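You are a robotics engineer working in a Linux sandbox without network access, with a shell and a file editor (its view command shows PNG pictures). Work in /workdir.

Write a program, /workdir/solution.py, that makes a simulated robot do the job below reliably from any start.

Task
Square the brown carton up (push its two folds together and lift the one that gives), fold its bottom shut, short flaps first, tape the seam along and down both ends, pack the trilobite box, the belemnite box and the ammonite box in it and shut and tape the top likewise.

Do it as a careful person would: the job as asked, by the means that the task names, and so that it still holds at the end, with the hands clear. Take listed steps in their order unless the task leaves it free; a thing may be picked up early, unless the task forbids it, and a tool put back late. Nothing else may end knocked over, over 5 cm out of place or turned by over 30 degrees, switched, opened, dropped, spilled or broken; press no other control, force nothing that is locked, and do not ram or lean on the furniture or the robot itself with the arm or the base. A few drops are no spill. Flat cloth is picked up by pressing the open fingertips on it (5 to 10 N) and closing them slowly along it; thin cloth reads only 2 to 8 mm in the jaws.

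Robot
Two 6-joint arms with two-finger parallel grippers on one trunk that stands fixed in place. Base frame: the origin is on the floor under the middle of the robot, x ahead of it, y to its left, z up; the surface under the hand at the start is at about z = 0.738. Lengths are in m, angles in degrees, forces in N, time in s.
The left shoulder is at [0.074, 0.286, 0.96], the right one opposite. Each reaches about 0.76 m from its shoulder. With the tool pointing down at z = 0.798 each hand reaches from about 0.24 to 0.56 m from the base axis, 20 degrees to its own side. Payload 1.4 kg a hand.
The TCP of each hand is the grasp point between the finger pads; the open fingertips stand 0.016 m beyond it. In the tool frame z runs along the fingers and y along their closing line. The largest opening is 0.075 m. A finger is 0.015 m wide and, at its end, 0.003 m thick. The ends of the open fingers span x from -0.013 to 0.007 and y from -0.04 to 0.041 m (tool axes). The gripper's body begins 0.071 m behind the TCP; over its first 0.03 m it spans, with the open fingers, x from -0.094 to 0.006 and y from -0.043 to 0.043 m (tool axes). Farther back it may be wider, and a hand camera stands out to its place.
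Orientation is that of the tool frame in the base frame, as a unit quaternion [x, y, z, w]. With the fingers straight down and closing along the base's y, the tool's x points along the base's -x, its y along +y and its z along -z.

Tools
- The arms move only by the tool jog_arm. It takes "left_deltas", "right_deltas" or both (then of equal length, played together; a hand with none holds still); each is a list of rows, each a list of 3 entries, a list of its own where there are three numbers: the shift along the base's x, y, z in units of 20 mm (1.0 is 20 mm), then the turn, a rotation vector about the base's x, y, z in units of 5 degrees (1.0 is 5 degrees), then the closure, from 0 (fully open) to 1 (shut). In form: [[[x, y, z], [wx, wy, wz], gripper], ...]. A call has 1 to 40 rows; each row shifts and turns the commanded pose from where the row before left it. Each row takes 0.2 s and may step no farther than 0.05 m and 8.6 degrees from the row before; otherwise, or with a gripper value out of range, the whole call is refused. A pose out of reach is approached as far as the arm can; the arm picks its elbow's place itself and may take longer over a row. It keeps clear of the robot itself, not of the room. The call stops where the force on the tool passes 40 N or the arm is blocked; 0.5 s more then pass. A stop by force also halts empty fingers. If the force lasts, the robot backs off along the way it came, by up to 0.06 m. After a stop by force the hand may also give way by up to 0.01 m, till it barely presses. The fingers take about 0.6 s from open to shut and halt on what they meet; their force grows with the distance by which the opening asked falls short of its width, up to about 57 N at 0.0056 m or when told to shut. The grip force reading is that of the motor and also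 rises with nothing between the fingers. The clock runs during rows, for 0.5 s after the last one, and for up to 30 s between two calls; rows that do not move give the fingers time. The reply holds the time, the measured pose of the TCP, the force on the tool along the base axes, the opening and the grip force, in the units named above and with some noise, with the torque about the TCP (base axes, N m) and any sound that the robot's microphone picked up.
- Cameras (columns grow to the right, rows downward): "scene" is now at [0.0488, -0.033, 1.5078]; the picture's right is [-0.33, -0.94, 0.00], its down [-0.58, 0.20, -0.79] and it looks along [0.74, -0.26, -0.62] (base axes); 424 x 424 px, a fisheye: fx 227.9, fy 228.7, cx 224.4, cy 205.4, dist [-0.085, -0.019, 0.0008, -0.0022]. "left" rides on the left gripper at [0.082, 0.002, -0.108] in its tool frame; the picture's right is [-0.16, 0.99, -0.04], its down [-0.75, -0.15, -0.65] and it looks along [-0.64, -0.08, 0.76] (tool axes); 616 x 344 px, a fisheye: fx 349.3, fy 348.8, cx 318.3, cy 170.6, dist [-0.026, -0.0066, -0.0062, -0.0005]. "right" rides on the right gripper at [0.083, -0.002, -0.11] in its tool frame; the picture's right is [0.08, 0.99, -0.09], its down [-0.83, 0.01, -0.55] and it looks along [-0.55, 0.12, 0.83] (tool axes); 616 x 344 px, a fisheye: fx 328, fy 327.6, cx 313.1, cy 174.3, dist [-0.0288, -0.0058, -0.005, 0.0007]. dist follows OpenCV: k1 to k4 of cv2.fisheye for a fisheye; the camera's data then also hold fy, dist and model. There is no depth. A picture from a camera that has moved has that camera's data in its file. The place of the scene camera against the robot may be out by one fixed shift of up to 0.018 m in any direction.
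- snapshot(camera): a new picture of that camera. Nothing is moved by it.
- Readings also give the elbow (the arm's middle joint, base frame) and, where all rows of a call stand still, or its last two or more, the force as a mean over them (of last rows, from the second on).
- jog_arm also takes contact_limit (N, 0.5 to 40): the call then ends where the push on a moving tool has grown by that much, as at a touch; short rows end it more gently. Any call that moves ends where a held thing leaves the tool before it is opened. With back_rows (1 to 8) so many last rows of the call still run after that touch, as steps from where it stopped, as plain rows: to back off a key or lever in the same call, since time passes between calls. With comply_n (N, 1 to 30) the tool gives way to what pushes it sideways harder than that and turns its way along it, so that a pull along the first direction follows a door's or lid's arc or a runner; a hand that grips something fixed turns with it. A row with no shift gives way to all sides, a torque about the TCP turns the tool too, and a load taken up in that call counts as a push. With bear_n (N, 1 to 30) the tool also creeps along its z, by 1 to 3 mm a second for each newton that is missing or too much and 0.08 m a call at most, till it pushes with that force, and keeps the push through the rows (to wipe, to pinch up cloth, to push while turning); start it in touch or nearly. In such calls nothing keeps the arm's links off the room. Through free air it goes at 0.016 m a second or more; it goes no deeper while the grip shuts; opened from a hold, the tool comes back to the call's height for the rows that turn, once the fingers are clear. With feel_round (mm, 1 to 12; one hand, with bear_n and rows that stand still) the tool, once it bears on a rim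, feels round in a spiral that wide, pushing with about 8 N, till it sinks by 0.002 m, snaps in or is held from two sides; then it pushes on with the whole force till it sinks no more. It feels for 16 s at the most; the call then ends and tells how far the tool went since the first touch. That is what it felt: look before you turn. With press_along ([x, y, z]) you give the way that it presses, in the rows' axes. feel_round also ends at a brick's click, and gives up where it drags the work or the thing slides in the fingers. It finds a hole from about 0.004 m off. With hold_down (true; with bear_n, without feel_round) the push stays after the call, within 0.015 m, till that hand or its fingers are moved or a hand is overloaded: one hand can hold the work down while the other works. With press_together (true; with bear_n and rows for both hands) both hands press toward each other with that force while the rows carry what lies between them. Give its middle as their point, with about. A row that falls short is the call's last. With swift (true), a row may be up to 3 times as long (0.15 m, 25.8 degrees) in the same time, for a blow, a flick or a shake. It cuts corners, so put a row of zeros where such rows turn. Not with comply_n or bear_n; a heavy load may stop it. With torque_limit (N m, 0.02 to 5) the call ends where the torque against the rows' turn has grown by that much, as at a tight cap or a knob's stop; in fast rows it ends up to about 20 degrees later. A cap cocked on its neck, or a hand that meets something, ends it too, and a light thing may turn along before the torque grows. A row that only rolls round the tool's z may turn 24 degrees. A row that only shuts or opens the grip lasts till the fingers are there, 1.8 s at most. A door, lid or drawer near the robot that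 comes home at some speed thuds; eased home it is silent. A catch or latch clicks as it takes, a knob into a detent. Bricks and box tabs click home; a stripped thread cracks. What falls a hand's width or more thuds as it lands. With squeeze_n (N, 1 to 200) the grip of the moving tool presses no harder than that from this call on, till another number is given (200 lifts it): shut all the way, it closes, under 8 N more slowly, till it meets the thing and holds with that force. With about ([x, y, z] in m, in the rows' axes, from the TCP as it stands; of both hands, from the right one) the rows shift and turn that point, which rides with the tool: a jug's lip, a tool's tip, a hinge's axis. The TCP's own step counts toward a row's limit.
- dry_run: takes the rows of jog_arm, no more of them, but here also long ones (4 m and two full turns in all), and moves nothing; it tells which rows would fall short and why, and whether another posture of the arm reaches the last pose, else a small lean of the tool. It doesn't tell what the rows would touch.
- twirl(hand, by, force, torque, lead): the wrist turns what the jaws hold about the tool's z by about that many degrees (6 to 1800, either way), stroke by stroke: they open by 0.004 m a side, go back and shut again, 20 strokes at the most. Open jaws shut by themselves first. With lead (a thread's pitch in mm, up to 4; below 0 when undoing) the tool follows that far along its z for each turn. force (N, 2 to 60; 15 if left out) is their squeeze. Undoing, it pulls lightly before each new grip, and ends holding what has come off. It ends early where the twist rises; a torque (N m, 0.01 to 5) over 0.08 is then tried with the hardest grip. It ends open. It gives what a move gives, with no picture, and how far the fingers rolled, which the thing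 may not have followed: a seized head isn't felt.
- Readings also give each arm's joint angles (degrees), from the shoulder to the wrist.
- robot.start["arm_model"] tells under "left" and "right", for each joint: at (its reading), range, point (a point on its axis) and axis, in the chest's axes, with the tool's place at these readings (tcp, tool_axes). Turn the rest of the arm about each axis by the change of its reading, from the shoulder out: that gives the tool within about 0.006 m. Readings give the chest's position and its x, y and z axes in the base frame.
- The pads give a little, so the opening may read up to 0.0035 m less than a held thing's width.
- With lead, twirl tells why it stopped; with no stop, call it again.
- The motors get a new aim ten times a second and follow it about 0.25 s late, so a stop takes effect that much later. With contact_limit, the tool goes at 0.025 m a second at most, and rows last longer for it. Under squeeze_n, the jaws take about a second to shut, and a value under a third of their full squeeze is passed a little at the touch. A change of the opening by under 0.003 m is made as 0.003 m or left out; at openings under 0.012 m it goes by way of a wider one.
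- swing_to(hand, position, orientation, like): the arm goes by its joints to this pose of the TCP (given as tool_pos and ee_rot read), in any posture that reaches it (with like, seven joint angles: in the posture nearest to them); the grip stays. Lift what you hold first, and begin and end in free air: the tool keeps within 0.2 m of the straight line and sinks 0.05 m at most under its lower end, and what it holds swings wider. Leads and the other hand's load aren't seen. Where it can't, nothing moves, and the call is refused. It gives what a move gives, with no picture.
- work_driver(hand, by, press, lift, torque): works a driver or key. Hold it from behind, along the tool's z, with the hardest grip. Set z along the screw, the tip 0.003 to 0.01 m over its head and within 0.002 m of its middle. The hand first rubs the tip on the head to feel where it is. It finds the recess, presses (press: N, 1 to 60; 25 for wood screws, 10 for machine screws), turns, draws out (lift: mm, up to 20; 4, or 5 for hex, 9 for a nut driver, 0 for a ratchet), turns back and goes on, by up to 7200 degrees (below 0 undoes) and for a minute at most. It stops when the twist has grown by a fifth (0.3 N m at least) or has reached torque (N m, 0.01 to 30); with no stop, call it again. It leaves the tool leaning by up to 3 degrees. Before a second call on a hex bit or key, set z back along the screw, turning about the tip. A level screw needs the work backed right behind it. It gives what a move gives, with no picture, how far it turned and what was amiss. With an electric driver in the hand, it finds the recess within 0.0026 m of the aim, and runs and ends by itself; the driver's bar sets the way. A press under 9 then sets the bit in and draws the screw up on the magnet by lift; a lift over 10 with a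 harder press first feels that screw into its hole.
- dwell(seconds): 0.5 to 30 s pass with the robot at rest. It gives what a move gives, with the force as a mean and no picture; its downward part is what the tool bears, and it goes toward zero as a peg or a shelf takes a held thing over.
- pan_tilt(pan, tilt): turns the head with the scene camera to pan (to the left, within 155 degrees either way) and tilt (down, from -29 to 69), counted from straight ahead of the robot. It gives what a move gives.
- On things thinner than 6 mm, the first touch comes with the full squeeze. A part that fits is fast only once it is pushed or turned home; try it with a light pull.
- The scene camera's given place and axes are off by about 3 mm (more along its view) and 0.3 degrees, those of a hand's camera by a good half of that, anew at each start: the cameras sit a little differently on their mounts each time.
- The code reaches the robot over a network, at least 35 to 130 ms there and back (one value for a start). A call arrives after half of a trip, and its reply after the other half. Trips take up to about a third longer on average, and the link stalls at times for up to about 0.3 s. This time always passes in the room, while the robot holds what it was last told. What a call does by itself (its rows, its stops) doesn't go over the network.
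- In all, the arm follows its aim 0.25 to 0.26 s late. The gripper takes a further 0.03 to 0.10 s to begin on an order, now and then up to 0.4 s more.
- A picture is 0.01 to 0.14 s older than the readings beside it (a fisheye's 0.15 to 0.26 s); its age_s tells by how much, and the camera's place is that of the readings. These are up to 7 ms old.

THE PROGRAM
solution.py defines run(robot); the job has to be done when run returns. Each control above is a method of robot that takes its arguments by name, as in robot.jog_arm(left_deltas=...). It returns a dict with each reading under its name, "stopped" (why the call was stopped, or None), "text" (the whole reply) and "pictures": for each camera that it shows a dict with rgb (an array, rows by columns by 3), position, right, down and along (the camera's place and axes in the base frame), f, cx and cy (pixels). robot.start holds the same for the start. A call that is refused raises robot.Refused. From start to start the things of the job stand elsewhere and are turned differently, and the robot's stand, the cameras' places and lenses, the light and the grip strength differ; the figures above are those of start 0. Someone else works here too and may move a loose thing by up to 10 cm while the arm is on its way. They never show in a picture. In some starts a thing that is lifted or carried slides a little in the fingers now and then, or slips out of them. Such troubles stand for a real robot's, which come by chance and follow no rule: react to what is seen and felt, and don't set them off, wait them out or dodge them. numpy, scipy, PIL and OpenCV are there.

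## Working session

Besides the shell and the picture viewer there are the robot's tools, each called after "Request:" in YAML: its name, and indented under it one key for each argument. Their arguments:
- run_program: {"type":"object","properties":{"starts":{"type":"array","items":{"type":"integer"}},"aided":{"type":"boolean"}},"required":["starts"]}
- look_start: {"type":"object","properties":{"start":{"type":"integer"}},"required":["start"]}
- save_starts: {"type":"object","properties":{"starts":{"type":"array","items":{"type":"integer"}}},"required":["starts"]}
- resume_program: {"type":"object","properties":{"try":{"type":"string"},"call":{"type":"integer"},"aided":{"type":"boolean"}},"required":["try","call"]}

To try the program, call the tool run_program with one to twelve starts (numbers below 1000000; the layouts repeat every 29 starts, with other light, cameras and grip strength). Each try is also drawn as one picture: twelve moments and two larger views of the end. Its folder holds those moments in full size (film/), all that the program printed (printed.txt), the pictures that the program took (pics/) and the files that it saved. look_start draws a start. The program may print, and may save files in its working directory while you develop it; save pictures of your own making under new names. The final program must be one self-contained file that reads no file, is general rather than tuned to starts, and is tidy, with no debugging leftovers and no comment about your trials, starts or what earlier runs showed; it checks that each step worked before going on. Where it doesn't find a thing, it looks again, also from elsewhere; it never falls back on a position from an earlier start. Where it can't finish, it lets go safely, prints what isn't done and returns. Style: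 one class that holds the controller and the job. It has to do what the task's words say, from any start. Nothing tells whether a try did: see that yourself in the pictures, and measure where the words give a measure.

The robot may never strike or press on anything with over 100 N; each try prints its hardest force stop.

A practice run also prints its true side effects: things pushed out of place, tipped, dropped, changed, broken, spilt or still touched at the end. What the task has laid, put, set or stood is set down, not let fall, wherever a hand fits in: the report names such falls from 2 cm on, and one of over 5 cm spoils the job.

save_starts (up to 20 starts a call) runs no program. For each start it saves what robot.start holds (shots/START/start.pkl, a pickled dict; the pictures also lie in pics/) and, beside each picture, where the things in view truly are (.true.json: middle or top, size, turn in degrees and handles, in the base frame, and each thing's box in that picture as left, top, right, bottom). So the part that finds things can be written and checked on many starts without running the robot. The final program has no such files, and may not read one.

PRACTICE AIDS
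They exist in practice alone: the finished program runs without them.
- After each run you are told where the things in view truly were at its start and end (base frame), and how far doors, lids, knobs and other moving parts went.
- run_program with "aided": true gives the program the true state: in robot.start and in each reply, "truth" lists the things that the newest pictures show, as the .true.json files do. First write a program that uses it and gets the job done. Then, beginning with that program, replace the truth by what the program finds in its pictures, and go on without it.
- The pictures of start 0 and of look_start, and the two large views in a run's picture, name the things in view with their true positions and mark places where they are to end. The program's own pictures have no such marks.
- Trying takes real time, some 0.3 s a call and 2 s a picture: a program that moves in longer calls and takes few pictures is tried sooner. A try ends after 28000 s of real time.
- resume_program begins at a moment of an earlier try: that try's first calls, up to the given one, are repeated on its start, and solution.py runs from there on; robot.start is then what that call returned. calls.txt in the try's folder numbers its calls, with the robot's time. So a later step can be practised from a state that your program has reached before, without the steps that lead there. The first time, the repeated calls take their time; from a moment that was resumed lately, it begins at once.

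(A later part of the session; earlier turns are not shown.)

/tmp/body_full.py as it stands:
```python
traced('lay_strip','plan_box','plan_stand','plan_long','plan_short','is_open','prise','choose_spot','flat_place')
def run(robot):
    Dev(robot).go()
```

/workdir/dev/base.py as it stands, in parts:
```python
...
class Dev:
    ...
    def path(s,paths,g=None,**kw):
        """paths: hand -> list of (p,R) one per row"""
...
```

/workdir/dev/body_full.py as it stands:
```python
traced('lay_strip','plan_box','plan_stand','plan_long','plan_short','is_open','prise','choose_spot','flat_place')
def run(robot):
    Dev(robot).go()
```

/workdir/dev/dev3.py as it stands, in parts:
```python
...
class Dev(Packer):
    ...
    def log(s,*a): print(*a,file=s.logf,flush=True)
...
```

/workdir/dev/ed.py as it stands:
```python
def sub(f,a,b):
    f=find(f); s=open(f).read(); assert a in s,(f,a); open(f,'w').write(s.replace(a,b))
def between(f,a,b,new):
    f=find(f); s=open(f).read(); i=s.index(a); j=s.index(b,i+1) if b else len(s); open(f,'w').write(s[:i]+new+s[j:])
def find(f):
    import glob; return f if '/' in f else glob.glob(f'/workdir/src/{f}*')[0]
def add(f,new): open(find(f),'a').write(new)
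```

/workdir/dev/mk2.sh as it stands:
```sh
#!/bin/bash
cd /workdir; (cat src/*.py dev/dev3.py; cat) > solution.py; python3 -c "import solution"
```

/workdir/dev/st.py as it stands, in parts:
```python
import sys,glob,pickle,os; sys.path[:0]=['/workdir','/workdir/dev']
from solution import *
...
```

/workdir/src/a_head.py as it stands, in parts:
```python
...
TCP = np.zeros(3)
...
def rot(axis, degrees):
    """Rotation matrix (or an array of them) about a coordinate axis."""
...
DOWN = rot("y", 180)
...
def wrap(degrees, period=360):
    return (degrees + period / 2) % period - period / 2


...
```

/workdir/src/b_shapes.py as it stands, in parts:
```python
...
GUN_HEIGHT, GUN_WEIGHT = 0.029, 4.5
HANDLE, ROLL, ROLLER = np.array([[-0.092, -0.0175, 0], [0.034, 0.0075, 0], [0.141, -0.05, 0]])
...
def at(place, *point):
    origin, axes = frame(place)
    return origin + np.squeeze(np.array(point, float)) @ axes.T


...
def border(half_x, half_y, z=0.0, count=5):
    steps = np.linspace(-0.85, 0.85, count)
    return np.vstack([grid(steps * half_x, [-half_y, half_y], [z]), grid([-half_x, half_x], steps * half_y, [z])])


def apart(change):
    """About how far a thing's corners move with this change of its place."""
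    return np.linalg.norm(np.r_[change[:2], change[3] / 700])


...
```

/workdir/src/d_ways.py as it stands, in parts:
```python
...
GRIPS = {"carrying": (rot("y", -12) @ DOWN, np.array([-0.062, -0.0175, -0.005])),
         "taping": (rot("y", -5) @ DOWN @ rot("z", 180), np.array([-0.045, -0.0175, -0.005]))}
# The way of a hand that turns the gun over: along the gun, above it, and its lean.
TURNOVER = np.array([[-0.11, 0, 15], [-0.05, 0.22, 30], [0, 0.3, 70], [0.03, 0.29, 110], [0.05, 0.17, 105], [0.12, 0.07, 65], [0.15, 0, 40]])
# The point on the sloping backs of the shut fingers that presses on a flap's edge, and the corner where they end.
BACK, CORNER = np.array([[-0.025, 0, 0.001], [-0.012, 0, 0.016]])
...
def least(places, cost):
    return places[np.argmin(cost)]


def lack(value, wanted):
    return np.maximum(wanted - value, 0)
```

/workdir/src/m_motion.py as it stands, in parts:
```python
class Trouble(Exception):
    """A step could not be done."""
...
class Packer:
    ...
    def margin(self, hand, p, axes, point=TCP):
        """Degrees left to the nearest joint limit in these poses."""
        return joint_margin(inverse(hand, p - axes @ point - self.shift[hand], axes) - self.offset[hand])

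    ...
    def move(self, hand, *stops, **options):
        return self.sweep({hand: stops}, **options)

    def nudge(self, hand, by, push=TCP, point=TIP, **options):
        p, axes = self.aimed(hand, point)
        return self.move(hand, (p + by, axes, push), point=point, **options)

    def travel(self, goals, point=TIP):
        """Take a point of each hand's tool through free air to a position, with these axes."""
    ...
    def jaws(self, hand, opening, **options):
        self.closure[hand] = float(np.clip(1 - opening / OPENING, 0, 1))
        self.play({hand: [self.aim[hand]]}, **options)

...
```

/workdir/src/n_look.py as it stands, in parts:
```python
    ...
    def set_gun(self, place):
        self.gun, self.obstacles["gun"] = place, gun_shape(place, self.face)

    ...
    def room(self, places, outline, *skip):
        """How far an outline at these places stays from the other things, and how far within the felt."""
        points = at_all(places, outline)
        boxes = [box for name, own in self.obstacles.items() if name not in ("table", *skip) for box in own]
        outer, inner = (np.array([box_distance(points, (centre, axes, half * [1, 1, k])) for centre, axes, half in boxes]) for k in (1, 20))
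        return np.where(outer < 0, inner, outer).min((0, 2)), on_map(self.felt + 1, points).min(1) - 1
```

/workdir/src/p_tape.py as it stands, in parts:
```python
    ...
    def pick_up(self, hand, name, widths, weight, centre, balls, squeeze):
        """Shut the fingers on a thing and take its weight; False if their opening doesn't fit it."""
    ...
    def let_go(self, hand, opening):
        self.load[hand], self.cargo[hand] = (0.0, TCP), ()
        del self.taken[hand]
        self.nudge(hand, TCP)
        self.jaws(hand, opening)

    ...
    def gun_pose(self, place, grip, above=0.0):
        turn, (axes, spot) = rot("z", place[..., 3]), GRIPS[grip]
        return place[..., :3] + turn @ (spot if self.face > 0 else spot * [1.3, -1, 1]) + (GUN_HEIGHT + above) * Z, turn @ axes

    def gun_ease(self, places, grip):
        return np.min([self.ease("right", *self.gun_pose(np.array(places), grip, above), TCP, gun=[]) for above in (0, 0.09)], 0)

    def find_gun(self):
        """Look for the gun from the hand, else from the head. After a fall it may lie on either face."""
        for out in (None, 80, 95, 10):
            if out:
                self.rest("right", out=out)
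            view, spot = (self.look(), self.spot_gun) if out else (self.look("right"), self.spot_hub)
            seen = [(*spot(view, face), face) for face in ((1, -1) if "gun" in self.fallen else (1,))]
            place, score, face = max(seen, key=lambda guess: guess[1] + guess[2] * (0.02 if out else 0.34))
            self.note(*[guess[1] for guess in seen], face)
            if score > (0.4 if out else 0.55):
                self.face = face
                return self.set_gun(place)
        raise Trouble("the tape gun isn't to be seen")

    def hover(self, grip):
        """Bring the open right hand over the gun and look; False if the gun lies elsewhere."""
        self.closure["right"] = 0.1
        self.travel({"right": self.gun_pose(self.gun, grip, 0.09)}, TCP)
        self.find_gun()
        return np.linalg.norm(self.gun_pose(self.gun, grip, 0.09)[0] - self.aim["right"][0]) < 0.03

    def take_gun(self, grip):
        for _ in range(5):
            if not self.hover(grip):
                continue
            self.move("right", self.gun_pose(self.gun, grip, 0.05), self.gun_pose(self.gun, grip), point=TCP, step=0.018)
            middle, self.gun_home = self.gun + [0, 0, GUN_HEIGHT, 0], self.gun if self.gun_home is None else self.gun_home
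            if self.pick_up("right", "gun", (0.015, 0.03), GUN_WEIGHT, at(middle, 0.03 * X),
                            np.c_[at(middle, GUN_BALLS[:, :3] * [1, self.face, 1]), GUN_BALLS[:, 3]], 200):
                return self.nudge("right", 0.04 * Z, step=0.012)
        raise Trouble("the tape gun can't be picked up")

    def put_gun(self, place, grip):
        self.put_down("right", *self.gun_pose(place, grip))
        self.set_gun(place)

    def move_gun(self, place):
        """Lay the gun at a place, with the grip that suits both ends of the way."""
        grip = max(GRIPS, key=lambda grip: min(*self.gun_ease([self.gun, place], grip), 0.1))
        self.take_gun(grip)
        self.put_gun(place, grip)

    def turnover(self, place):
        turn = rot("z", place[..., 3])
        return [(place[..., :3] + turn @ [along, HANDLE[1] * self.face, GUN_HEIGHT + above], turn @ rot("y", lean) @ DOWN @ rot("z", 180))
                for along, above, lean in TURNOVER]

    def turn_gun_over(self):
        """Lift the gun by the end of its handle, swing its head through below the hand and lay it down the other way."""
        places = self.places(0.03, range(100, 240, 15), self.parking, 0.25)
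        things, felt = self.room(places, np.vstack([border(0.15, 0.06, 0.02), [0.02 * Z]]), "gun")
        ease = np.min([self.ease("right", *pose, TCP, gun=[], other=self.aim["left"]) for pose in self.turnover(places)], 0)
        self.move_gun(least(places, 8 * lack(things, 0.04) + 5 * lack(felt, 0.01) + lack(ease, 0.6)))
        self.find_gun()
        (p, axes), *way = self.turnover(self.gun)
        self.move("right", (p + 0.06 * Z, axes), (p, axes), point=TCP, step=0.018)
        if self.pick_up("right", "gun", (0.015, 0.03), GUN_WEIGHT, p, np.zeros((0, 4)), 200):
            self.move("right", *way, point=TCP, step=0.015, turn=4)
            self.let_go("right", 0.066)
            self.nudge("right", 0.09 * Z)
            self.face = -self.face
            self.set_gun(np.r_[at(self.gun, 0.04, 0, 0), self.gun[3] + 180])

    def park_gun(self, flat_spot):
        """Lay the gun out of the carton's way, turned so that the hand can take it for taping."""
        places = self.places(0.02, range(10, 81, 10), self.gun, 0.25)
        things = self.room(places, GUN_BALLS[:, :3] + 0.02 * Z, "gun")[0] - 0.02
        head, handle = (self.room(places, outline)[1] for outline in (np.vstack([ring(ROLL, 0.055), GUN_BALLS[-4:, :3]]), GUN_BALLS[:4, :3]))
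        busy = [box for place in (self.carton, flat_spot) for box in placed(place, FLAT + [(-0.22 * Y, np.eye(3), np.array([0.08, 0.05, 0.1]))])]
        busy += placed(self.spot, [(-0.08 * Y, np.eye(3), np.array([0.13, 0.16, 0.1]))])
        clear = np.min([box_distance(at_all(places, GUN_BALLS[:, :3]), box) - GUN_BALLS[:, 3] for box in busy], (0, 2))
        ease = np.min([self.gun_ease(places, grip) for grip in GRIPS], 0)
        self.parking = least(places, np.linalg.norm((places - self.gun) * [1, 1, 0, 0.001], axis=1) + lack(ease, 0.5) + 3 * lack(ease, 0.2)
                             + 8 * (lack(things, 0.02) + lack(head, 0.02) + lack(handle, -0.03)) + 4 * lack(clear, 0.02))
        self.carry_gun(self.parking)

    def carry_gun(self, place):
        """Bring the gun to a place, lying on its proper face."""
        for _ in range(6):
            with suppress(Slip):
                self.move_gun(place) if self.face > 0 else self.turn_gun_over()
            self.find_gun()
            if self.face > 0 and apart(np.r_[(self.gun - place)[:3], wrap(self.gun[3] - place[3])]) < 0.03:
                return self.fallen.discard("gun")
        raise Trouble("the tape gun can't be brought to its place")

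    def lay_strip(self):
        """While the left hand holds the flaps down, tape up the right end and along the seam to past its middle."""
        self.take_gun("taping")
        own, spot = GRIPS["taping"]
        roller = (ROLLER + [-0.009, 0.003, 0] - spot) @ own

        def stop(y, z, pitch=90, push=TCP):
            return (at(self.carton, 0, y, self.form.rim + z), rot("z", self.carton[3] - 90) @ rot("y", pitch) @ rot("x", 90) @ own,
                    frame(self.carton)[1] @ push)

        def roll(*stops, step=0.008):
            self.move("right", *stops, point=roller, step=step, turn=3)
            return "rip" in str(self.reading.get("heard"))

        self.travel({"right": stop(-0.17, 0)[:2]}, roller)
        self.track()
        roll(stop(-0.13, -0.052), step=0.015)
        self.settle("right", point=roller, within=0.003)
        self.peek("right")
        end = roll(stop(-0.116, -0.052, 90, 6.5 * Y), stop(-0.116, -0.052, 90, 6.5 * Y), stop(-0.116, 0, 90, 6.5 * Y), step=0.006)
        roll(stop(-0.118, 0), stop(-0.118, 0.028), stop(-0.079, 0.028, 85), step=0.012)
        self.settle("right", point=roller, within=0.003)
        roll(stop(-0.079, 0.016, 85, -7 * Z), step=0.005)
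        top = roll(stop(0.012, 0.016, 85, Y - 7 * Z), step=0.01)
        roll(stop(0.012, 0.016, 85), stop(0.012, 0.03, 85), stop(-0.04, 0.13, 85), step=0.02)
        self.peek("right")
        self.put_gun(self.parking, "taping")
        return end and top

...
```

View /tmp/a.png

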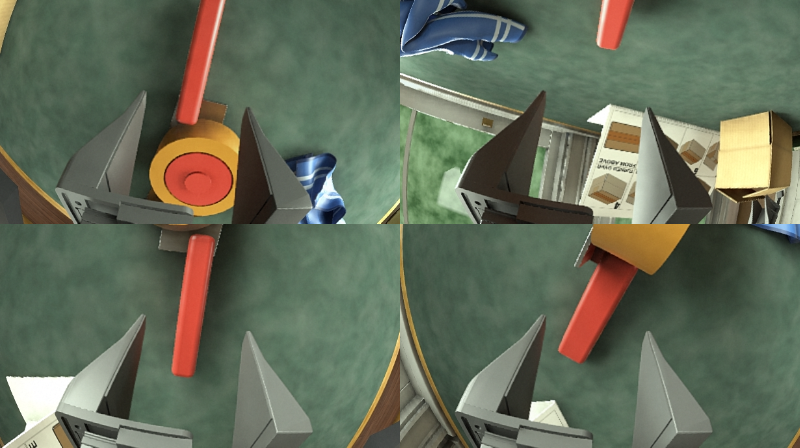

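```bash
cd /workdir && grep -n "JOINT_LOW\b.*=\|JOINT_HIGH.*=" src/a_head.py; grep -n -A3 "^def apart" src/*.py; cat > /tmp/e.py <<'EOF'
import sys; sys.path.insert(0,'/workdir/dev')
from ed import *
between('d_','# The way of a hand that turns the gun over','# The point on the sloping','''# The way of a hand that lifts the gun by the end of its handle till it hangs in line with the fingers: along it, above it, lean.
HOIST = np.array([[-0.1, -0.004, -35], [-0.085, 0.085, -35], [-0.045, 0.155, -40], [-0.045, 0.24, -48]])
''')
sub('p_','''guess[2] * (0.02 if out else 0.34))''','''guess[2] * (0.02 if out else 0.25))''')
between('p_','    def hover(self','    def take_gun','''    def hover(self, grip):
        """Bring the open right hand over the gun and look; False if the gun lies elsewhere."""
        before, self.closure["right"] = self.gun, 0.1
        self.travel({"right": self.gun_pose(np.r_[at(before, 0.03 * X), before[3]], grip, 0.1)}, TCP)
        self.find_gun()
        return apart(np.r_[(self.gun - before)[:3], wrap(self.gun[3] - before[3])]) < 0.03

''')
between('p_','    def move_gun(self','    def park_gun','''    def move_gun(self, place):
        """Lay the gun at a place, with the grip that suits both ends of the way; False if it isn't seen there."""
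        grip = max(GRIPS, key=lambda grip: min(*self.gun_ease([self.gun, place], grip), 0.1))
        self.take_gun(grip)
        self.put_gun(place, grip)
        return self.hover(grip)

    def hoist(self, place, roll):
        turn = rot("z", place[..., 3])
        return [(place[..., :3] + turn @ [along, HANDLE[1] * self.face, GUN_HEIGHT + above], turn @ rot("y", lean) @ DOWN @ rot("z", roll))
                for along, above, lean in HOIST]

    def turn_gun_over(self):
        """Lift the gun till it hangs in line with the fingers, roll the hand by half a turn and lay it down again."""
        places = self.places(0.02, range(0, 91, 10), self.parking, 0.1)
        things, felt = self.room(places, np.vstack([border(0.15, 0.06, 0.02), [0.02 * Z]]), "gun")
        ease = np.min([self.ease("right", *pose, TCP, gun=[]) for roll in (0, 180) for pose in self.hoist(places, roll)], 0)
        face = self.face
        if not self.move_gun(least(places, 8 * lack(things, 0.03) + 5 * lack(felt, 0.01) + lack(ease, 0.6))) or self.face != face:
            return
        up, down = self.hoist(self.gun, 0), self.hoist(self.gun, 180)[::-1]
        self.move("right", up[1], up[0], point=TCP, step=0.018)
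        if self.pick_up("right", "gun", (0.015, 0.03), GUN_WEIGHT, up[0][0] + 0.12 * up[0][1][:, 2], np.zeros((0, 4)), 200):
            self.move("right", *up[1:], point=TCP, step=0.015)
            halfway = up[-1][0], up[-1][1] @ rot("z", max((-90, 90), key=lambda roll: self.margin("right", up[-1][0], up[-1][1] @ rot("z", roll))))
            self.move("right", halfway, *down, point=TCP, step=0.015)
            self.let_go("right", 0.066)
            self.nudge("right", 0.09 * Z)
            self.face = -face
            self.set_gun(np.r_[at(self.gun, 2 * face * HANDLE[1] * Y), self.gun[3]])

''')
between('p_','    def carry_gun(self','    def lay_strip','''    def carry_gun(self, place):
        """Bring the gun to a place, lying on its proper face."""
        for _ in range(7):
            try:
                if self.face < 0:
                    self.turn_gun_over()
                elif self.move_gun(place) and self.face > 0:
                    return self.fallen.discard("gun")
            except Slip:
                self.find_gun()
        raise Trouble("the tape gun can't be brought to its place")

''')
EOF
python3 /tmp/e.py; dev/mk2.sh <<'EOF'
def run(robot):
    s=Dev(robot,'081_start2035',136); s.fallen={'gun'}
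    try:
        s.find_gun()
        if s.face>0: s.turn_gun_over()
        s.carry_gun(s.parking)
    except Trouble as e: s.log('TROUBLE',e)
EOF
```

```text
13:JOINT_LOW = np.array([-120, -40, 28, -85, 8, -116.0])
14:JOINT_HIGH = np.array([120, 112, 170, 85, 172, 116.0])
src/b_shapes.py:133:def apart(change):
src/b_shapes.py-134-    """About how far a thing's corners move with this change of its place."""
src/b_shapes.py-135-    return np.linalg.norm(np.r_[change[:2], change[3] / 700])
src/b_shapes.py-136-
```

Request:
resume_program:
  try: "081_start2035"
  call: 136
  aided: true

```text
start 2035: the program ran to its end; ended at 386 s after 73 calls; force stops 0; side effects: loan back bottom is still touched; loan front bottom is still touched; picture: runs/088_start2035/film.png
truly, at the start (base frame, m): brown carton middle [0.332, -0.206, 0.745], turned -66.0 degrees; trilobite box middle [0.439, 0.026, 0.77], turned -91.0 degrees; brown carton inside top [0.296, -0.222, 0.817], turned -66.0 degrees; belemnite box middle [0.358, 0.02, 0.77], turned 78.0 degrees; ammonite box middle [0.263, 0.024, 0.77], turned -103.0 degrees; loan board middle [0.35, 0.023, 0.75], turned -97.0 degrees; brown carton left bottom flap middle [0.249, -0.211, 0.751], turned to 0.0 degrees (shut 90.0, open 0.0); brown carton front bottom flap middle [0.258, -0.24, 0.745], turned to 0.0 degrees (shut 90.0, open 0.0); brown carton left wall middle [0.319, -0.179, 0.751], turned to 2.0 degrees (shut 90.0, open 0.0); brown carton back bottom flap middle [0.316, -0.367, 0.754], turned to 0.0 degrees (shut 90.0, open 0.0); brown carton left top flap middle [0.39, -0.146, 0.751], turned to 0.0 degrees (shut 90.0, open 0.0); brown carton back wall middle [0.39, -0.333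, 0.754], turned to 178.0 degrees (shut 90.0, open 0.0); brown carton front top flap middle [0.406, -0.172, 0.745], turned to 0.0 degrees (shut 90.0, open 0.0); brown carton back top flap middle [0.464, -0.3, 0.754], turned to 0.0 degrees (shut 90.0, open 0.0); carton leaflet middle [0.653, -0.329, 0.876], turned -87.0 degrees; red tape gun middle [0.294, -0.609, 0.772], turned 6.0 degrees
truly, at the end (base frame, m): brown carton middle [0.35, -0.196, 0.86], turned -91.0 degrees; trilobite box middle [0.439, 0.026, 0.77], turned -91.0 degrees; brown carton inside top [0.421, -0.197, 0.899], turned -91.0 degrees; belemnite box middle [0.358, 0.02, 0.77], turned 78.0 degrees; ammonite box middle [0.263, 0.024, 0.77], turned -103.0 degrees; brown carton left bottom flap middle [0.421, -0.134, 0.902], turned to 89.2 degrees (shut 90.0, open 0.0); brown carton back bottom flap middle [0.463, -0.204, 0.925], turned to 56.5 degrees (shut 90.0, open 0.0); brown carton front bottom flap middle [0.384, -0.196, 0.916], turned to 72.3 degrees (shut 90.0, open 0.0); brown carton left wall middle [0.423, -0.099, 0.86], turned to 87.2 degrees (shut 90.0, open 0.0); red tape gun middle [0.276, -0.617, 0.793], turned -35.0 degrees; brown carton back wall middle [0.493, -0.205, 0.86], turned to 92.8 degrees (shut 90.0, open 0.0); brown carton right bottom flap middle [0.422, -0.267, 0.902], turned to 88.8 degrees (shut 90.0, open 0.0); brown carton left top flap middle [0.423, -0.099, 0.782], turned to 1.2 degrees (shut 90.0, open 0.0); brown carton right wall middle [0.419, -0.302, 0.86], turned to 87.2 degrees (shut 90.0, open 0.0); brown carton back top flap middle [0.492, -0.205, 0.778], turned to 1.5 degrees (shut 90.0, open 0.0); brown carton front top flap middle [0.35, -0.196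, 0.778], turned to 0.4 degrees (shut 90.0, open 0.0)
truly, parts that move: brown carton left bottom flap turns from 90 (shut) to 0 (open) degrees: 0 at the start, 0 to 89.3 on the way, 89.2 at the end; brown carton front bottom flap turns from 90 (shut) to 0 (open) degrees: 0 at the start, 0 to 77.3 on the way, 72.3 at the end; brown carton left wall turns from 90 (shut) to 0 (open) degrees: 2 at the start, 2 to 87.2 on the way, 87.2 at the end; brown carton back bottom flap turns from 90 (shut) to 0 (open) degrees: 0 at the start, 0 to 67.6 on the way, 56.5 at the end; brown carton left top flap turns from 90 (shut) to 0 (open) degrees: 0 at the start, 0 to 1.2 on the way, 1.2 at the end; brown carton back wall turns from 90 (shut) to 0 (open) degrees: 178 at the start, 92.8 to 178 on the way, 92.8 at the end; brown carton front top flap turns from 90 (shut) to 0 (open) degrees: 0 at the start, 0 to 0.4 on the way, 0.4 at the end; brown carton back top flap turns from 90 (shut) to 0 (open) degrees: 0 at the start, 0 to 1.9 on the way, 1.5 at the end
```

```bash
cd /workdir && W=170 Q=s/x/x/ dev/lr 088 0 999 'settle|let_go|jaws' | head -70
```

```text
 # 138 right C=[422,-200,860,-1,90] fbf=77 lw=87 bbf=68 rbf=89
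 note 0.0 0.0 1
139 t281 travel<rest r [108,-568,987] e[1,-2,-3] w75 q[-80,-6,104,65,90,-1] bbf=67
 note 0.982869 0.91356003 1
141 t287 travel<hover r [499,-622,855] e[1,5,3] w68 q[-35,64,30,80,80,-110] gun=[485,-595,772,78,0]
 note 0.92979634 0.81500006 1
144 t291 take_gun<move_gun r [485,-664,764] e[-5,0,-3] w68 q[-39,75,32,68,80,-114] NEAR {'r:gun': -8}
148 t295 take_gun<move_gun r [491,-656,779] e[-2,3,-13] w22 q[-38,72,31,72,81,-113] gun=[490,-592,802,73,6]
149 t298 travel<put_down r [308,-588,787] e[-4,2,-5] w22 q[-49,33,103,38,79,-60] gun=[365,-558,816,11,5]
150 t300 put_down<put_gun r [304,-592,768] e[-2,-1,1] w22 q[-49,37,106,30,79,-60] gun=[368,-561,783,10,5]
153 t304 put_down<put_gun r [314,-596,843] e[2,-6,1] w66 q[-49,27,98,46,80,-59] 
154 t305 travel<hover r [345,-583,853] e[3,2,1] w66 q[-44,29,92,50,80,-56] 
 note 0.9268795 0.8615871 1
157 t309 turn_gun_over r [261,-595,765] e[-2,4,-3] w66 q[-65,32,120,19,56,-74] 
161 t316 turn_gun_over r [316,-592,1010] e[-1,-4,-2] w22 q[-62,11,91,58,45,-67] C=[421,-200,860,-1,90] gun=[408,-555,1035,11,10]
 STOP row 9 (right hand): the arm was blocked; the commanded pose is now the measured one 
 SWING 164 left None
 SWING 165 right None
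165 t328 turn_gun_over r [302,-610,923] e[40,-12,155] w22 q[-78,27,116,32,26,103] C=[422,-200,860,-1,90] fbf=74 bbf=59 gun=[360,-612,862,16,131]
168 t331 turn_gun_over r [316,-607,1007] e[-1,1,-6] w66 q[-78,17,107,51,26,103] gun=[258,-600,793,5,90]
169 t338 travel<hover r [317,-586,851] e[-1,2,-1] w66 q[-48,27,96,50,80,-58] gun=[259,-602,793,3,90]
 # 171 right gun=[260,-602,793,3,90]
 note -0.2711308 0.35664648 -1
172 t343 travel<rest r [106,-567,992] e[-1,-1,2] w66 q[-80,-7,104,66,90,-2] 
 note 0.7664032 0.66803956 1
174 t347 travel<hover r [244,-642,851] e[1,2,-1] w66 q[-62,28,95,49,80,-52] bbf=57 gun=[259,-603,793,2,90]
 note 0.06554605 0.93024045 -1
177 t351 take_gun<move_gun r [184,-596,766] e[-6,5,-1] w66 q[-66,29,121,24,80,-56] gun=[259,-604,793,2,90]
182 t356 pick_up<take_gun r [203,-605,832] e[7,-3,0] w66 q[-65,18,114,38,80,-55] 
183 t357 travel<hover r [225,-608,849] e[-1,0,-3] w66 q[-62,19,108,44,81,-52] 
 note 0.18454106 0.95518154 -1
186 t361 take_gun<move_gun r [196,-594,766] e[-4,4,-1] w66 q[-64,29,121,22,82,-45] gun=[266,-607,793,-11,90]
191 t366 pick_up<take_gun r [210,-604,832] e[3,-3,0] w66 q[-64,18,114,37,82,-45] 
192 t368 travel<hover r [236,-610,851] e[1,1,-1] w66 q[-60,20,106,43,82,-42] 
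 note 0.1332945 0.9610136 -1
195 t371 take_gun<move_gun r [205,-586,765] e[-5,5,-2] w66 q[-63,28,122,20,83,-37] fbf=72 gun=[273,-611,793,-19,90]
200 t376 pick_up<take_gun r [218,-599,832] e[2,-5,0] w66 q[-62,18,115,36,83,-37] 
201 t377 travel<hover r [243,-606,850] e[0,0,-2] w66 q[-59,20,106,42,84,-34] 
 note 0.086607136 0.9607609 -1
204 t381 take_gun<move_gun r [209,-581,766] e[-5,4,-1] w66 q[-62,28,122,19,85,-27] 
209 t386 pick_up<take_gun r [221,-591,833] e[2,-3,1] w66 q[-61,16,116,35,85,-27] 
TROUBLE the tape gun can't be picked up
```

```bash
cd /workdir && cat > /tmp/e.py <<'EOF'
import sys; sys.path.insert(0,'/workdir/dev')
from ed import *
between('d_','# The way of a hand that lifts the gun','# The point on the sloping','''# The way of a hand that raises the end of the gun's handle till it is in line with the fingers: along it, above it, lean.
HOIST = np.array([[-0.105, -0.004, -30], [-0.095, 0.05, -32], [-0.068, 0.1, -35], [-0.03, 0.147, -40], [-0.008, 0.167, -45]])
''')
between('p_','''        self.move("right", up[1], up[0]''','''            self.let_go("right", 0.066)
            self.nudge("right", 0.09 * Z)
            self.face''','''        self.move("right", up[1], up[0], point=TCP, step=0.018)
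        if self.pick_up("right", "gun", (0.015, 0.03), GUN_WEIGHT / 2, up[0][0], np.zeros((0, 4)), 12):
            self.move("right", *up[1:], point=TCP, step=0.015)
            self.jaws("right", 0, squeeze_n=200)
            p, axes = up[-1][0] + 0.04 * Z, up[-1][1]
            way = max((-90, 90), key=lambda roll: self.margin("right", p, axes @ rot("z", roll)))
            self.move("right", *[(p, axes @ rot("z", roll)) for roll in (0, way, 180)], down[0], point=TCP, step=0.015)
            self.jaws("right", 0, squeeze_n=12)
            self.move("right", *down[1:], point=TCP, step=0.015)
''')
sub('p_','Lift the gun till it hangs in line with the fingers, roll the hand by half a turn and lay it down again.','Raise the handle in a light grip till it is in line with the fingers, roll it by half a turn and lower it again.')
EOF
python3 /tmp/e.py; dev/re
```

```text
(no output)
```

Request:
resume_program:
  try: "081_start2035"
  call: 136
  aided: true

```text
start 2035: the program ran to its end; ended at 553 s after 164 calls; force stops 2, the hardest at 51 N; side effects: none; picture: runs/089_start2035/film.png
truly, at the start (base frame, m): brown carton middle [0.332, -0.206, 0.745], turned -66.0 degrees; trilobite box middle [0.439, 0.026, 0.77], turned -91.0 degrees; brown carton inside top [0.296, -0.222, 0.817], turned -66.0 degrees; belemnite box middle [0.358, 0.02, 0.77], turned 78.0 degrees; ammonite box middle [0.263, 0.024, 0.77], turned -103.0 degrees; loan board middle [0.35, 0.023, 0.75], turned -97.0 degrees; brown carton left bottom flap middle [0.249, -0.211, 0.751], turned to 0.0 degrees (shut 90.0, open 0.0); brown carton front bottom flap middle [0.258, -0.24, 0.745], turned to 0.0 degrees (shut 90.0, open 0.0); brown carton left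 wall middle [0.319, -0.179, 0.751], turned to 2.0 degrees (shut 90.0, open 0.0); brown carton back bottom flap middle [0.316, -0.367, 0.754], turned to 0.0 degrees (shut 90.0, open 0.0); brown carton left top flap middle [0.39, -0.146, 0.751], turned to 0.0 degrees (shut 90.0, open 0.0); brown carton back wall middle [0.39, -0.333, 0.754], turned to 178.0 degrees (shut 90.0, open 0.0); brown carton front top flap middle [0.406, -0.172, 0.745], turned to 0.0 degrees (shut 90.0, open 0.0); brown carton back top flap middle [0.464, -0.3, 0.754], turned to 0.0 degrees (shut 90.0, open 0.0); carton leaflet middle [0.653, -0.329, 0.876], turned -87.0 degrees; red tape gun middle [0.294, -0.609, 0.772], turned 6.0 degrees
truly, at the end (base frame, m): brown carton middle [0.339, -0.171, 0.859], turned -165.0 degrees; trilobite box middle [0.439, 0.027, 0.77], turned -91.0 degrees; brown carton inside top [0.357, -0.24, 0.899], turned -165.0 degrees; belemnite box middle [0.358, 0.021, 0.77], turned 79.0 degrees; ammonite box middle [0.263, 0.024, 0.77], turned -103.0 degrees; brown carton back bottom flap middle [0.362, -0.284, 0.927], turned to 52.0 degrees (shut 90.0, open 0.0); brown carton right bottom flap middle [0.29, -0.259, 0.902], turned to 88.6 degrees (shut 90.0, open 0.0); brown carton back wall middle [0.369, -0.311, 0.859], turned to 92.7 degrees (shut 90.0, open 0.0); brown carton right wall middle [0.255, -0.267, 0.859], turned to 87.3 degrees (shut 90.0, open 0.0); brown carton front bottom flap middle [0.346, -0.199, 0.927], turned to 52.9 degrees (shut 90.0, open 0.0); brown carton back top flap middle [0.368, -0.307, 0.778], turned to 7.5 degrees (shut 90.0, open 0.0); brown carton left bottom flap middle [0.418, -0.223, 0.902], turned to 88.7 degrees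 (shut 90.0, open 0.0); brown carton right top flap middle [0.255, -0.267, 0.782], turned to -1.1 degrees (shut 90.0, open 0.0); brown carton left wall middle [0.453, -0.216, 0.859], turned to 87.3 degrees (shut 90.0, open 0.0); red tape gun middle [0.485, -0.595, 0.772], turned 78.0 degrees; brown carton front top flap middle [0.338, -0.167, 0.778], turned to -6.8 degrees (shut 90.0, open 0.0)
truly, parts that move: brown carton left bottom flap turns from 90 (shut) to 0 (open) degrees: 0 at the start, 0 to 89.7 on the way, 88.7 at the end; brown carton front bottom flap turns from 90 (shut) to 0 (open) degrees: 0 at the start, 0 to 88 on the way, 52.9 at the end; brown carton left wall turns from 90 (shut) to 0 (open) degrees: 2 at the start, 2 to 89.9 on the way, 87.3 at the end; brown carton back bottom flap turns from 90 (shut) to 0 (open) degrees: 0 at the start, 0 to 90 on the way, 52 at the end; brown carton left top flap turns from 90 (shut) to 0 (open) degrees: 0 at the start, 0 to 1.4 on the way, 1.1 at the end; brown carton back wall turns from 90 (shut) to 0 (open) degrees: 178 at the start, 90.1 to 178 on the way, 92.7 at the end; brown carton front top flap turns from 90 (shut) to 0 (open) degrees: 0 at the start, -10.2 to 10.6 on the way, -6.8 at the end; brown carton back top flap turns from 90 (shut) to 0 (open) degrees: 0 at the start, -11.7 to 18.4 on the way, 7.5 at the end
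Stopped: the arm's way is blocked. Not done: finding the things, choosing a spot, squaring the carton up, turning its bottom up, folding the bottom, taping the bottom, tipping the carton over, standing it upright, packing the trilobite box, packing the belemnite box, packing the ammonite box, folding the top, taping the top, putting the tape gun back.
```

```bash
cd /workdir && W=150 dev/lr 089 154 999 'settle|let_go' | head -60
```

```text
awk: fatal: cannot open file `/workdir/runs/089_start2035/log.txt' for reading: No such file or directory
```

```bash
cd /workdir && cat dev/mk2.sh; tail -12 solution.py | cut -c1-150; grep -c "" solution.py; grep -n "^traced(" solution.py; tail -5 dev/dev3.py | cut -c1-100
```

```text
#!/bin/bash
cd /workdir; (cat src/*.py dev/dev3.py; cat) > solution.py; python3 -c "import solution"
        if isinstance(v,tuple) and len(v)==4 and isinstance(v[2],list): v=(v[0],v[1],v[2][0],v[3])
        if isinstance(v,dict): return '{'+' '.join(f'{k[:4]}:{short(x)}' for k,x in v.items())+'}' if 'rgb' not in v else 'view'
        if isinstance(v,np.ndarray): return mm(v) if v.ndim==1 and len(v)>2 else 'z'+r3(v[:,2],2)+'x'+r3(v[:,0],2) if v.shape==(3,3) else r3(v) if v.s
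        if isinstance(v,(tuple,list)): return '('+' '.join(map(short,v[:6]))+')'
        return '%.3g'%v if isinstance(v,(float,np.floating)) else str(v)[:12]
    for name in names:
        def make(name):
            def wrapped(s,*a,**k):
                t=time.process_time(); r=getattr(Packer,name)(s,*a,**k); t=time.process_time()-t
                s.log('!',name,short(r),'%.1fs'%t if t>.5 else ''); return r
            return wrapped
        setattr(Dev,name,make(name))
1918
            def wrapped(s,*a,**k):
                t=time.process_time(); r=getattr(Packer,name)(s,*a,**k); t=time.process_time()-t
                s.log('!',name,short(r),'%.1fs'%t if t>.5 else ''); return r
            return wrapped
        setattr(Dev,name,make(name))
```

```bash
cd /workdir && head -1 dev/body_full.py >> dev/dev3.py && sed -i 1d dev/body_full.py && cat > dev/mk2.sh <<'EOF'
#!/bin/bash
cd /workdir; cat > /tmp/body_new.py; mv /tmp/body_new.py dev/body_last.py; cat src/*.py dev/dev3.py dev/body_last.py > solution.py; python3 -c "import solution"
EOF
cat > dev/re <<'EOF'
#!/bin/bash
cd /workdir; cat src/*.py dev/dev3.py dev/body_last.py > solution.py; python3 -c "import solution"
EOF
dev/mk2.sh <<'EOF'
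def run(robot):
    s=Dev(robot,'081_start2035',136); s.fallen={'gun'}
    try:
        s.find_gun()
        if s.face>0: s.turn_gun_over()
        s.carry_gun(s.parking)
    except Trouble as e: s.log('TROUBLE',e)
EOF
tail -9 solution.py | cut -c1-80
```

```text
        setattr(Dev,name,make(name))
traced('lay_strip','plan_box','plan_stand','plan_long','plan_short','is_open','p
def run(robot):
    s=Dev(robot,'081_start2035',136); s.fallen={'gun'}
    try:
        s.find_gun()
        if s.face>0: s.turn_gun_over()
        s.carry_gun(s.parking)
    except Trouble as e: s.log('TROUBLE',e)
```

Request:
resume_program:
  try: "081_start2035"
  call: 136
  aided: true

```text
start 2035: the program ran to its end; ended at 408 s after 72 calls; force stops 0; side effects: loan back bottom is still touched; loan front bottom is still touched; picture: runs/090_start2035/film.png
truly, at the start (base frame, m): brown carton middle [0.332, -0.206, 0.745], turned -66.0 degrees; trilobite box middle [0.439, 0.026, 0.77], turned -91.0 degrees; brown carton inside top [0.296, -0.222, 0.817], turned -66.0 degrees; belemnite box middle [0.358, 0.02, 0.77], turned 78.0 degrees; ammonite box middle [0.263, 0.024, 0.77], turned -103.0 degrees; loan board middle [0.35, 0.023, 0.75], turned -97.0 degrees; brown carton left bottom flap middle [0.249, -0.211, 0.751], turned to 0.0 degrees (shut 90.0, open 0.0); brown carton front bottom flap middle [0.258, -0.24, 0.745], turned to 0.0 degrees (shut 90.0, open 0.0); brown carton left wall middle [0.319, -0.179, 0.751], turned to 2.0 degrees (shut 90.0, open 0.0); brown carton back bottom flap middle [0.316, -0.367, 0.754], turned to 0.0 degrees (shut 90.0, open 0.0); brown carton left top flap middle [0.39, -0.146, 0.751], turned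 to 0.0 degrees (shut 90.0, open 0.0); brown carton back wall middle [0.39, -0.333, 0.754], turned to 178.0 degrees (shut 90.0, open 0.0); brown carton front top flap middle [0.406, -0.172, 0.745], turned to 0.0 degrees (shut 90.0, open 0.0); brown carton back top flap middle [0.464, -0.3, 0.754], turned to 0.0 degrees (shut 90.0, open 0.0); carton leaflet middle [0.653, -0.329, 0.876], turned -87.0 degrees; red tape gun middle [0.294, -0.609, 0.772], turned 6.0 degrees
truly, at the end (base frame, m): brown carton middle [0.349, -0.196, 0.86], turned -91.0 degrees; trilobite box middle [0.439, 0.026, 0.77], turned -91.0 degrees; brown carton inside top [0.421, -0.197, 0.899], turned -91.0 degrees; belemnite box middle [0.358, 0.02, 0.77], turned 78.0 degrees; ammonite box middle [0.263, 0.024, 0.77], turned -103.0 degrees; brown carton left bottom flap middle [0.421, -0.134, 0.902], turned to 89.3 degrees (shut 90.0, open 0.0); brown carton back bottom flap middle [0.46, -0.204, 0.92], turned to 66.0 degrees (shut 90.0, open 0.0); brown carton front bottom flap middle [0.384, -0.196, 0.914], turned to 75.8 degrees (shut 90.0, open 0.0); brown carton left wall middle [0.423, -0.098, 0.86], turned to 87.2 degrees (shut 90.0, open 0.0); red tape gun middle [0.286, -0.64, 0.772], turned 10.0 degrees; brown carton back wall middle [0.493, -0.205, 0.86], turned to 92.8 degrees (shut 90.0, open 0.0); brown carton right bottom flap middle [0.422, -0.266, 0.902], turned to 89.0 degrees (shut 90.0, open 0.0); brown carton left top flap middle [0.423, -0.099, 0.782], turned to 1.2 degrees (shut 90.0, open 0.0); brown carton right wall middle [0.419, -0.302, 0.86], turned to 87.2 degrees (shut 90.0, open 0.0); brown carton back top flap middle [0.492, -0.205, 0.778], turned to 1.5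 degrees (shut 90.0, open 0.0); brown carton front top flap middle [0.35, -0.196, 0.778], turned to 0.4 degrees (shut 90.0, open 0.0)
truly, parts that move: brown carton left bottom flap turns from 90 (shut) to 0 (open) degrees: 0 at the start, 0 to 89.3 on the way, 89.3 at the end; brown carton front bottom flap turns from 90 (shut) to 0 (open) degrees: 0 at the start, 0 to 77.3 on the way, 75.8 at the end; brown carton left wall turns from 90 (shut) to 0 (open) degrees: 2 at the start, 2 to 87.2 on the way, 87.2 at the end; brown carton back bottom flap turns from 90 (shut) to 0 (open) degrees: 0 at the start, 0 to 67.6 on the way, 66 at the end; brown carton left top flap turns from 90 (shut) to 0 (open) degrees: 0 at the start, 0 to 1.2 on the way, 1.2 at the end; brown carton back wall turns from 90 (shut) to 0 (open) degrees: 178 at the start, 92.8 to 178 on the way, 92.8 at the end; brown carton front top flap turns from 90 (shut) to 0 (open) degrees: 0 at the start, 0 to 0.4 on the way, 0.4 at the end; brown carton back top flap turns from 90 (shut) to 0 (open) degrees: 0 at the start, 0 to 1.9 on the way, 1.5 at the end
```

```bash
cd /workdir && W=150 dev/lr 090 154 999 'settle|let_go' | head -60
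```

```text
156 t308 turn_gun_over r [293,-648,770] e[-2,0,2] w66 fbf=76
158 t313 jaws<pick_up r [295,-647,765] e[1,1,-3] w22 NEAR {'r:gun': -21} gun=[366,-564,772,41,0]
159 t316 turn_gun_over r [366,-588,932] e[-2,-4,-7] w22 gun=[416,-521,869,41,47]
160 t318 jaws<turn_gun_over r [365,-585,933] e[-3,0,-6] w22 gun=[415,-518,870,42,47]
161 t326 turn_gun_over r [364,-583,941] e[-4,2,1] w22 bbf=66 gun=[424,-553,862,42,137]
162 t327 jaws<turn_gun_over r [365,-582,938] e[-3,2,-1] w22 gun=[425,-552,861,42,137]
163 t331 turn_gun_over r [296,-644,786] e[1,4,18] w22 gun=[382,-594,771,41,176]
166 t334 turn_gun_over r [297,-646,842] e[-1,-2,-1] w66 gun=[381,-593,771,41,176]
167 t340 travel<hover r [341,-607,849] e[0,2,-3] w66 gun=[379,-592,771,41,176]
 note -0.13839288 0.9607609 -1
170 t344 take_gun<move_gun r [296,-639,767] e[-5,1,0] w66 gun=[377,-590,771,40,174]
172 t346 jaws<pick_up r [301,-639,766] e[0,0,-1] w22 NEAR {'r:gun': -18} gun=[380,-593,771,41,176]
173 t347 take_gun<move_gun r [307,-634,788] e[1,1,-4] w22 gun=[382,-594,808,41,176]
174 t348 travel<put_down r [296,-596,789] e[0,1,-3] w22 gun=[370,-558,809,40,176]
175 t350 put_down<put_gun r [291,-599,769] e[0,2,2] w22 gun=[371,-557,775,40,176]
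178 t354 put_down<put_gun r [296,-598,840] e[0,-1,-2] w66 gun=[367,-553,771,40,175]
179 t355 travel<hover r [318,-578,849] e[0,0,-3] w66 gun=[367,-554,771,40,176]
 note -0.019736841 0.9607609 -1
182 t359 turn_gun_over<carry_gun r [266,-616,768] e[-2,1,0] w66 gun=[366,-554,771,39,176]
185 t364 jaws<pick_up r [267,-616,769] e[-2,1,1] w22 NEAR {'r:gun': -21} gun=[367,-555,771,40,176]
186 t368 turn_gun_over<carry_gun r [338,-552,933] e[-5,3,-6] w22 gun=[412,-510,861,42,137]
187 t369 jaws<turn_gun_over r [339,-551,934] e[-4,4,-5] w22 
188 t377 turn_gun_over<carry_gun r [339,-556,947] e[-4,0,8] w22 gun=[388,-495,868,39,46]
189 t378 jaws<turn_gun_over r [339,-556,945] e[-3,-1,5] w22 gun=[389,-495,867,39,45]
190 t382 turn_gun_over<carry_gun r [271,-616,783] e[3,1,15] w22 gun=[345,-537,773,39,1]
193 t385 turn_gun_over<carry_gun r [272,-619,844] e[-1,-6,2] w66 
194 t391 travel<hover r [328,-566,850] e[-1,1,-2] w69 
 note 0.9278936 0.8613467 1
197 t395 take_gun<move_gun r [302,-591,769] e[-4,1,2] w69 
199 t397 jaws<pick_up r [306,-593,767] e[0,0,0] w22 NEAR {'r:gun': -18} gun=[345,-538,772,39,0]
200 t398 take_gun<move_gun r [311,-585,789] e[0,3,-3] w22 gun=[345,-536,810,39,0]
201 t400 travel<put_down r [233,-671,795] e[1,-1,3] w22 gun=[289,-642,816,10,1]
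202 t402 put_down<put_gun r [225,-671,770] e[-1,0,3] w22 gun=[288,-641,776,10,1]
205 t406 put_down<put_gun r [232,-677,843] e[0,-7,1] w65 
206 t407 travel<hover r [262,-664,852] e[0,1,0] w69 C=[421,-200,860,-1,90]
 note 0.9278936 0.7732686 1
```

```bash
cd /workdir
dev/mk2.sh < dev/body_full.py
```

```text
(no output)
```

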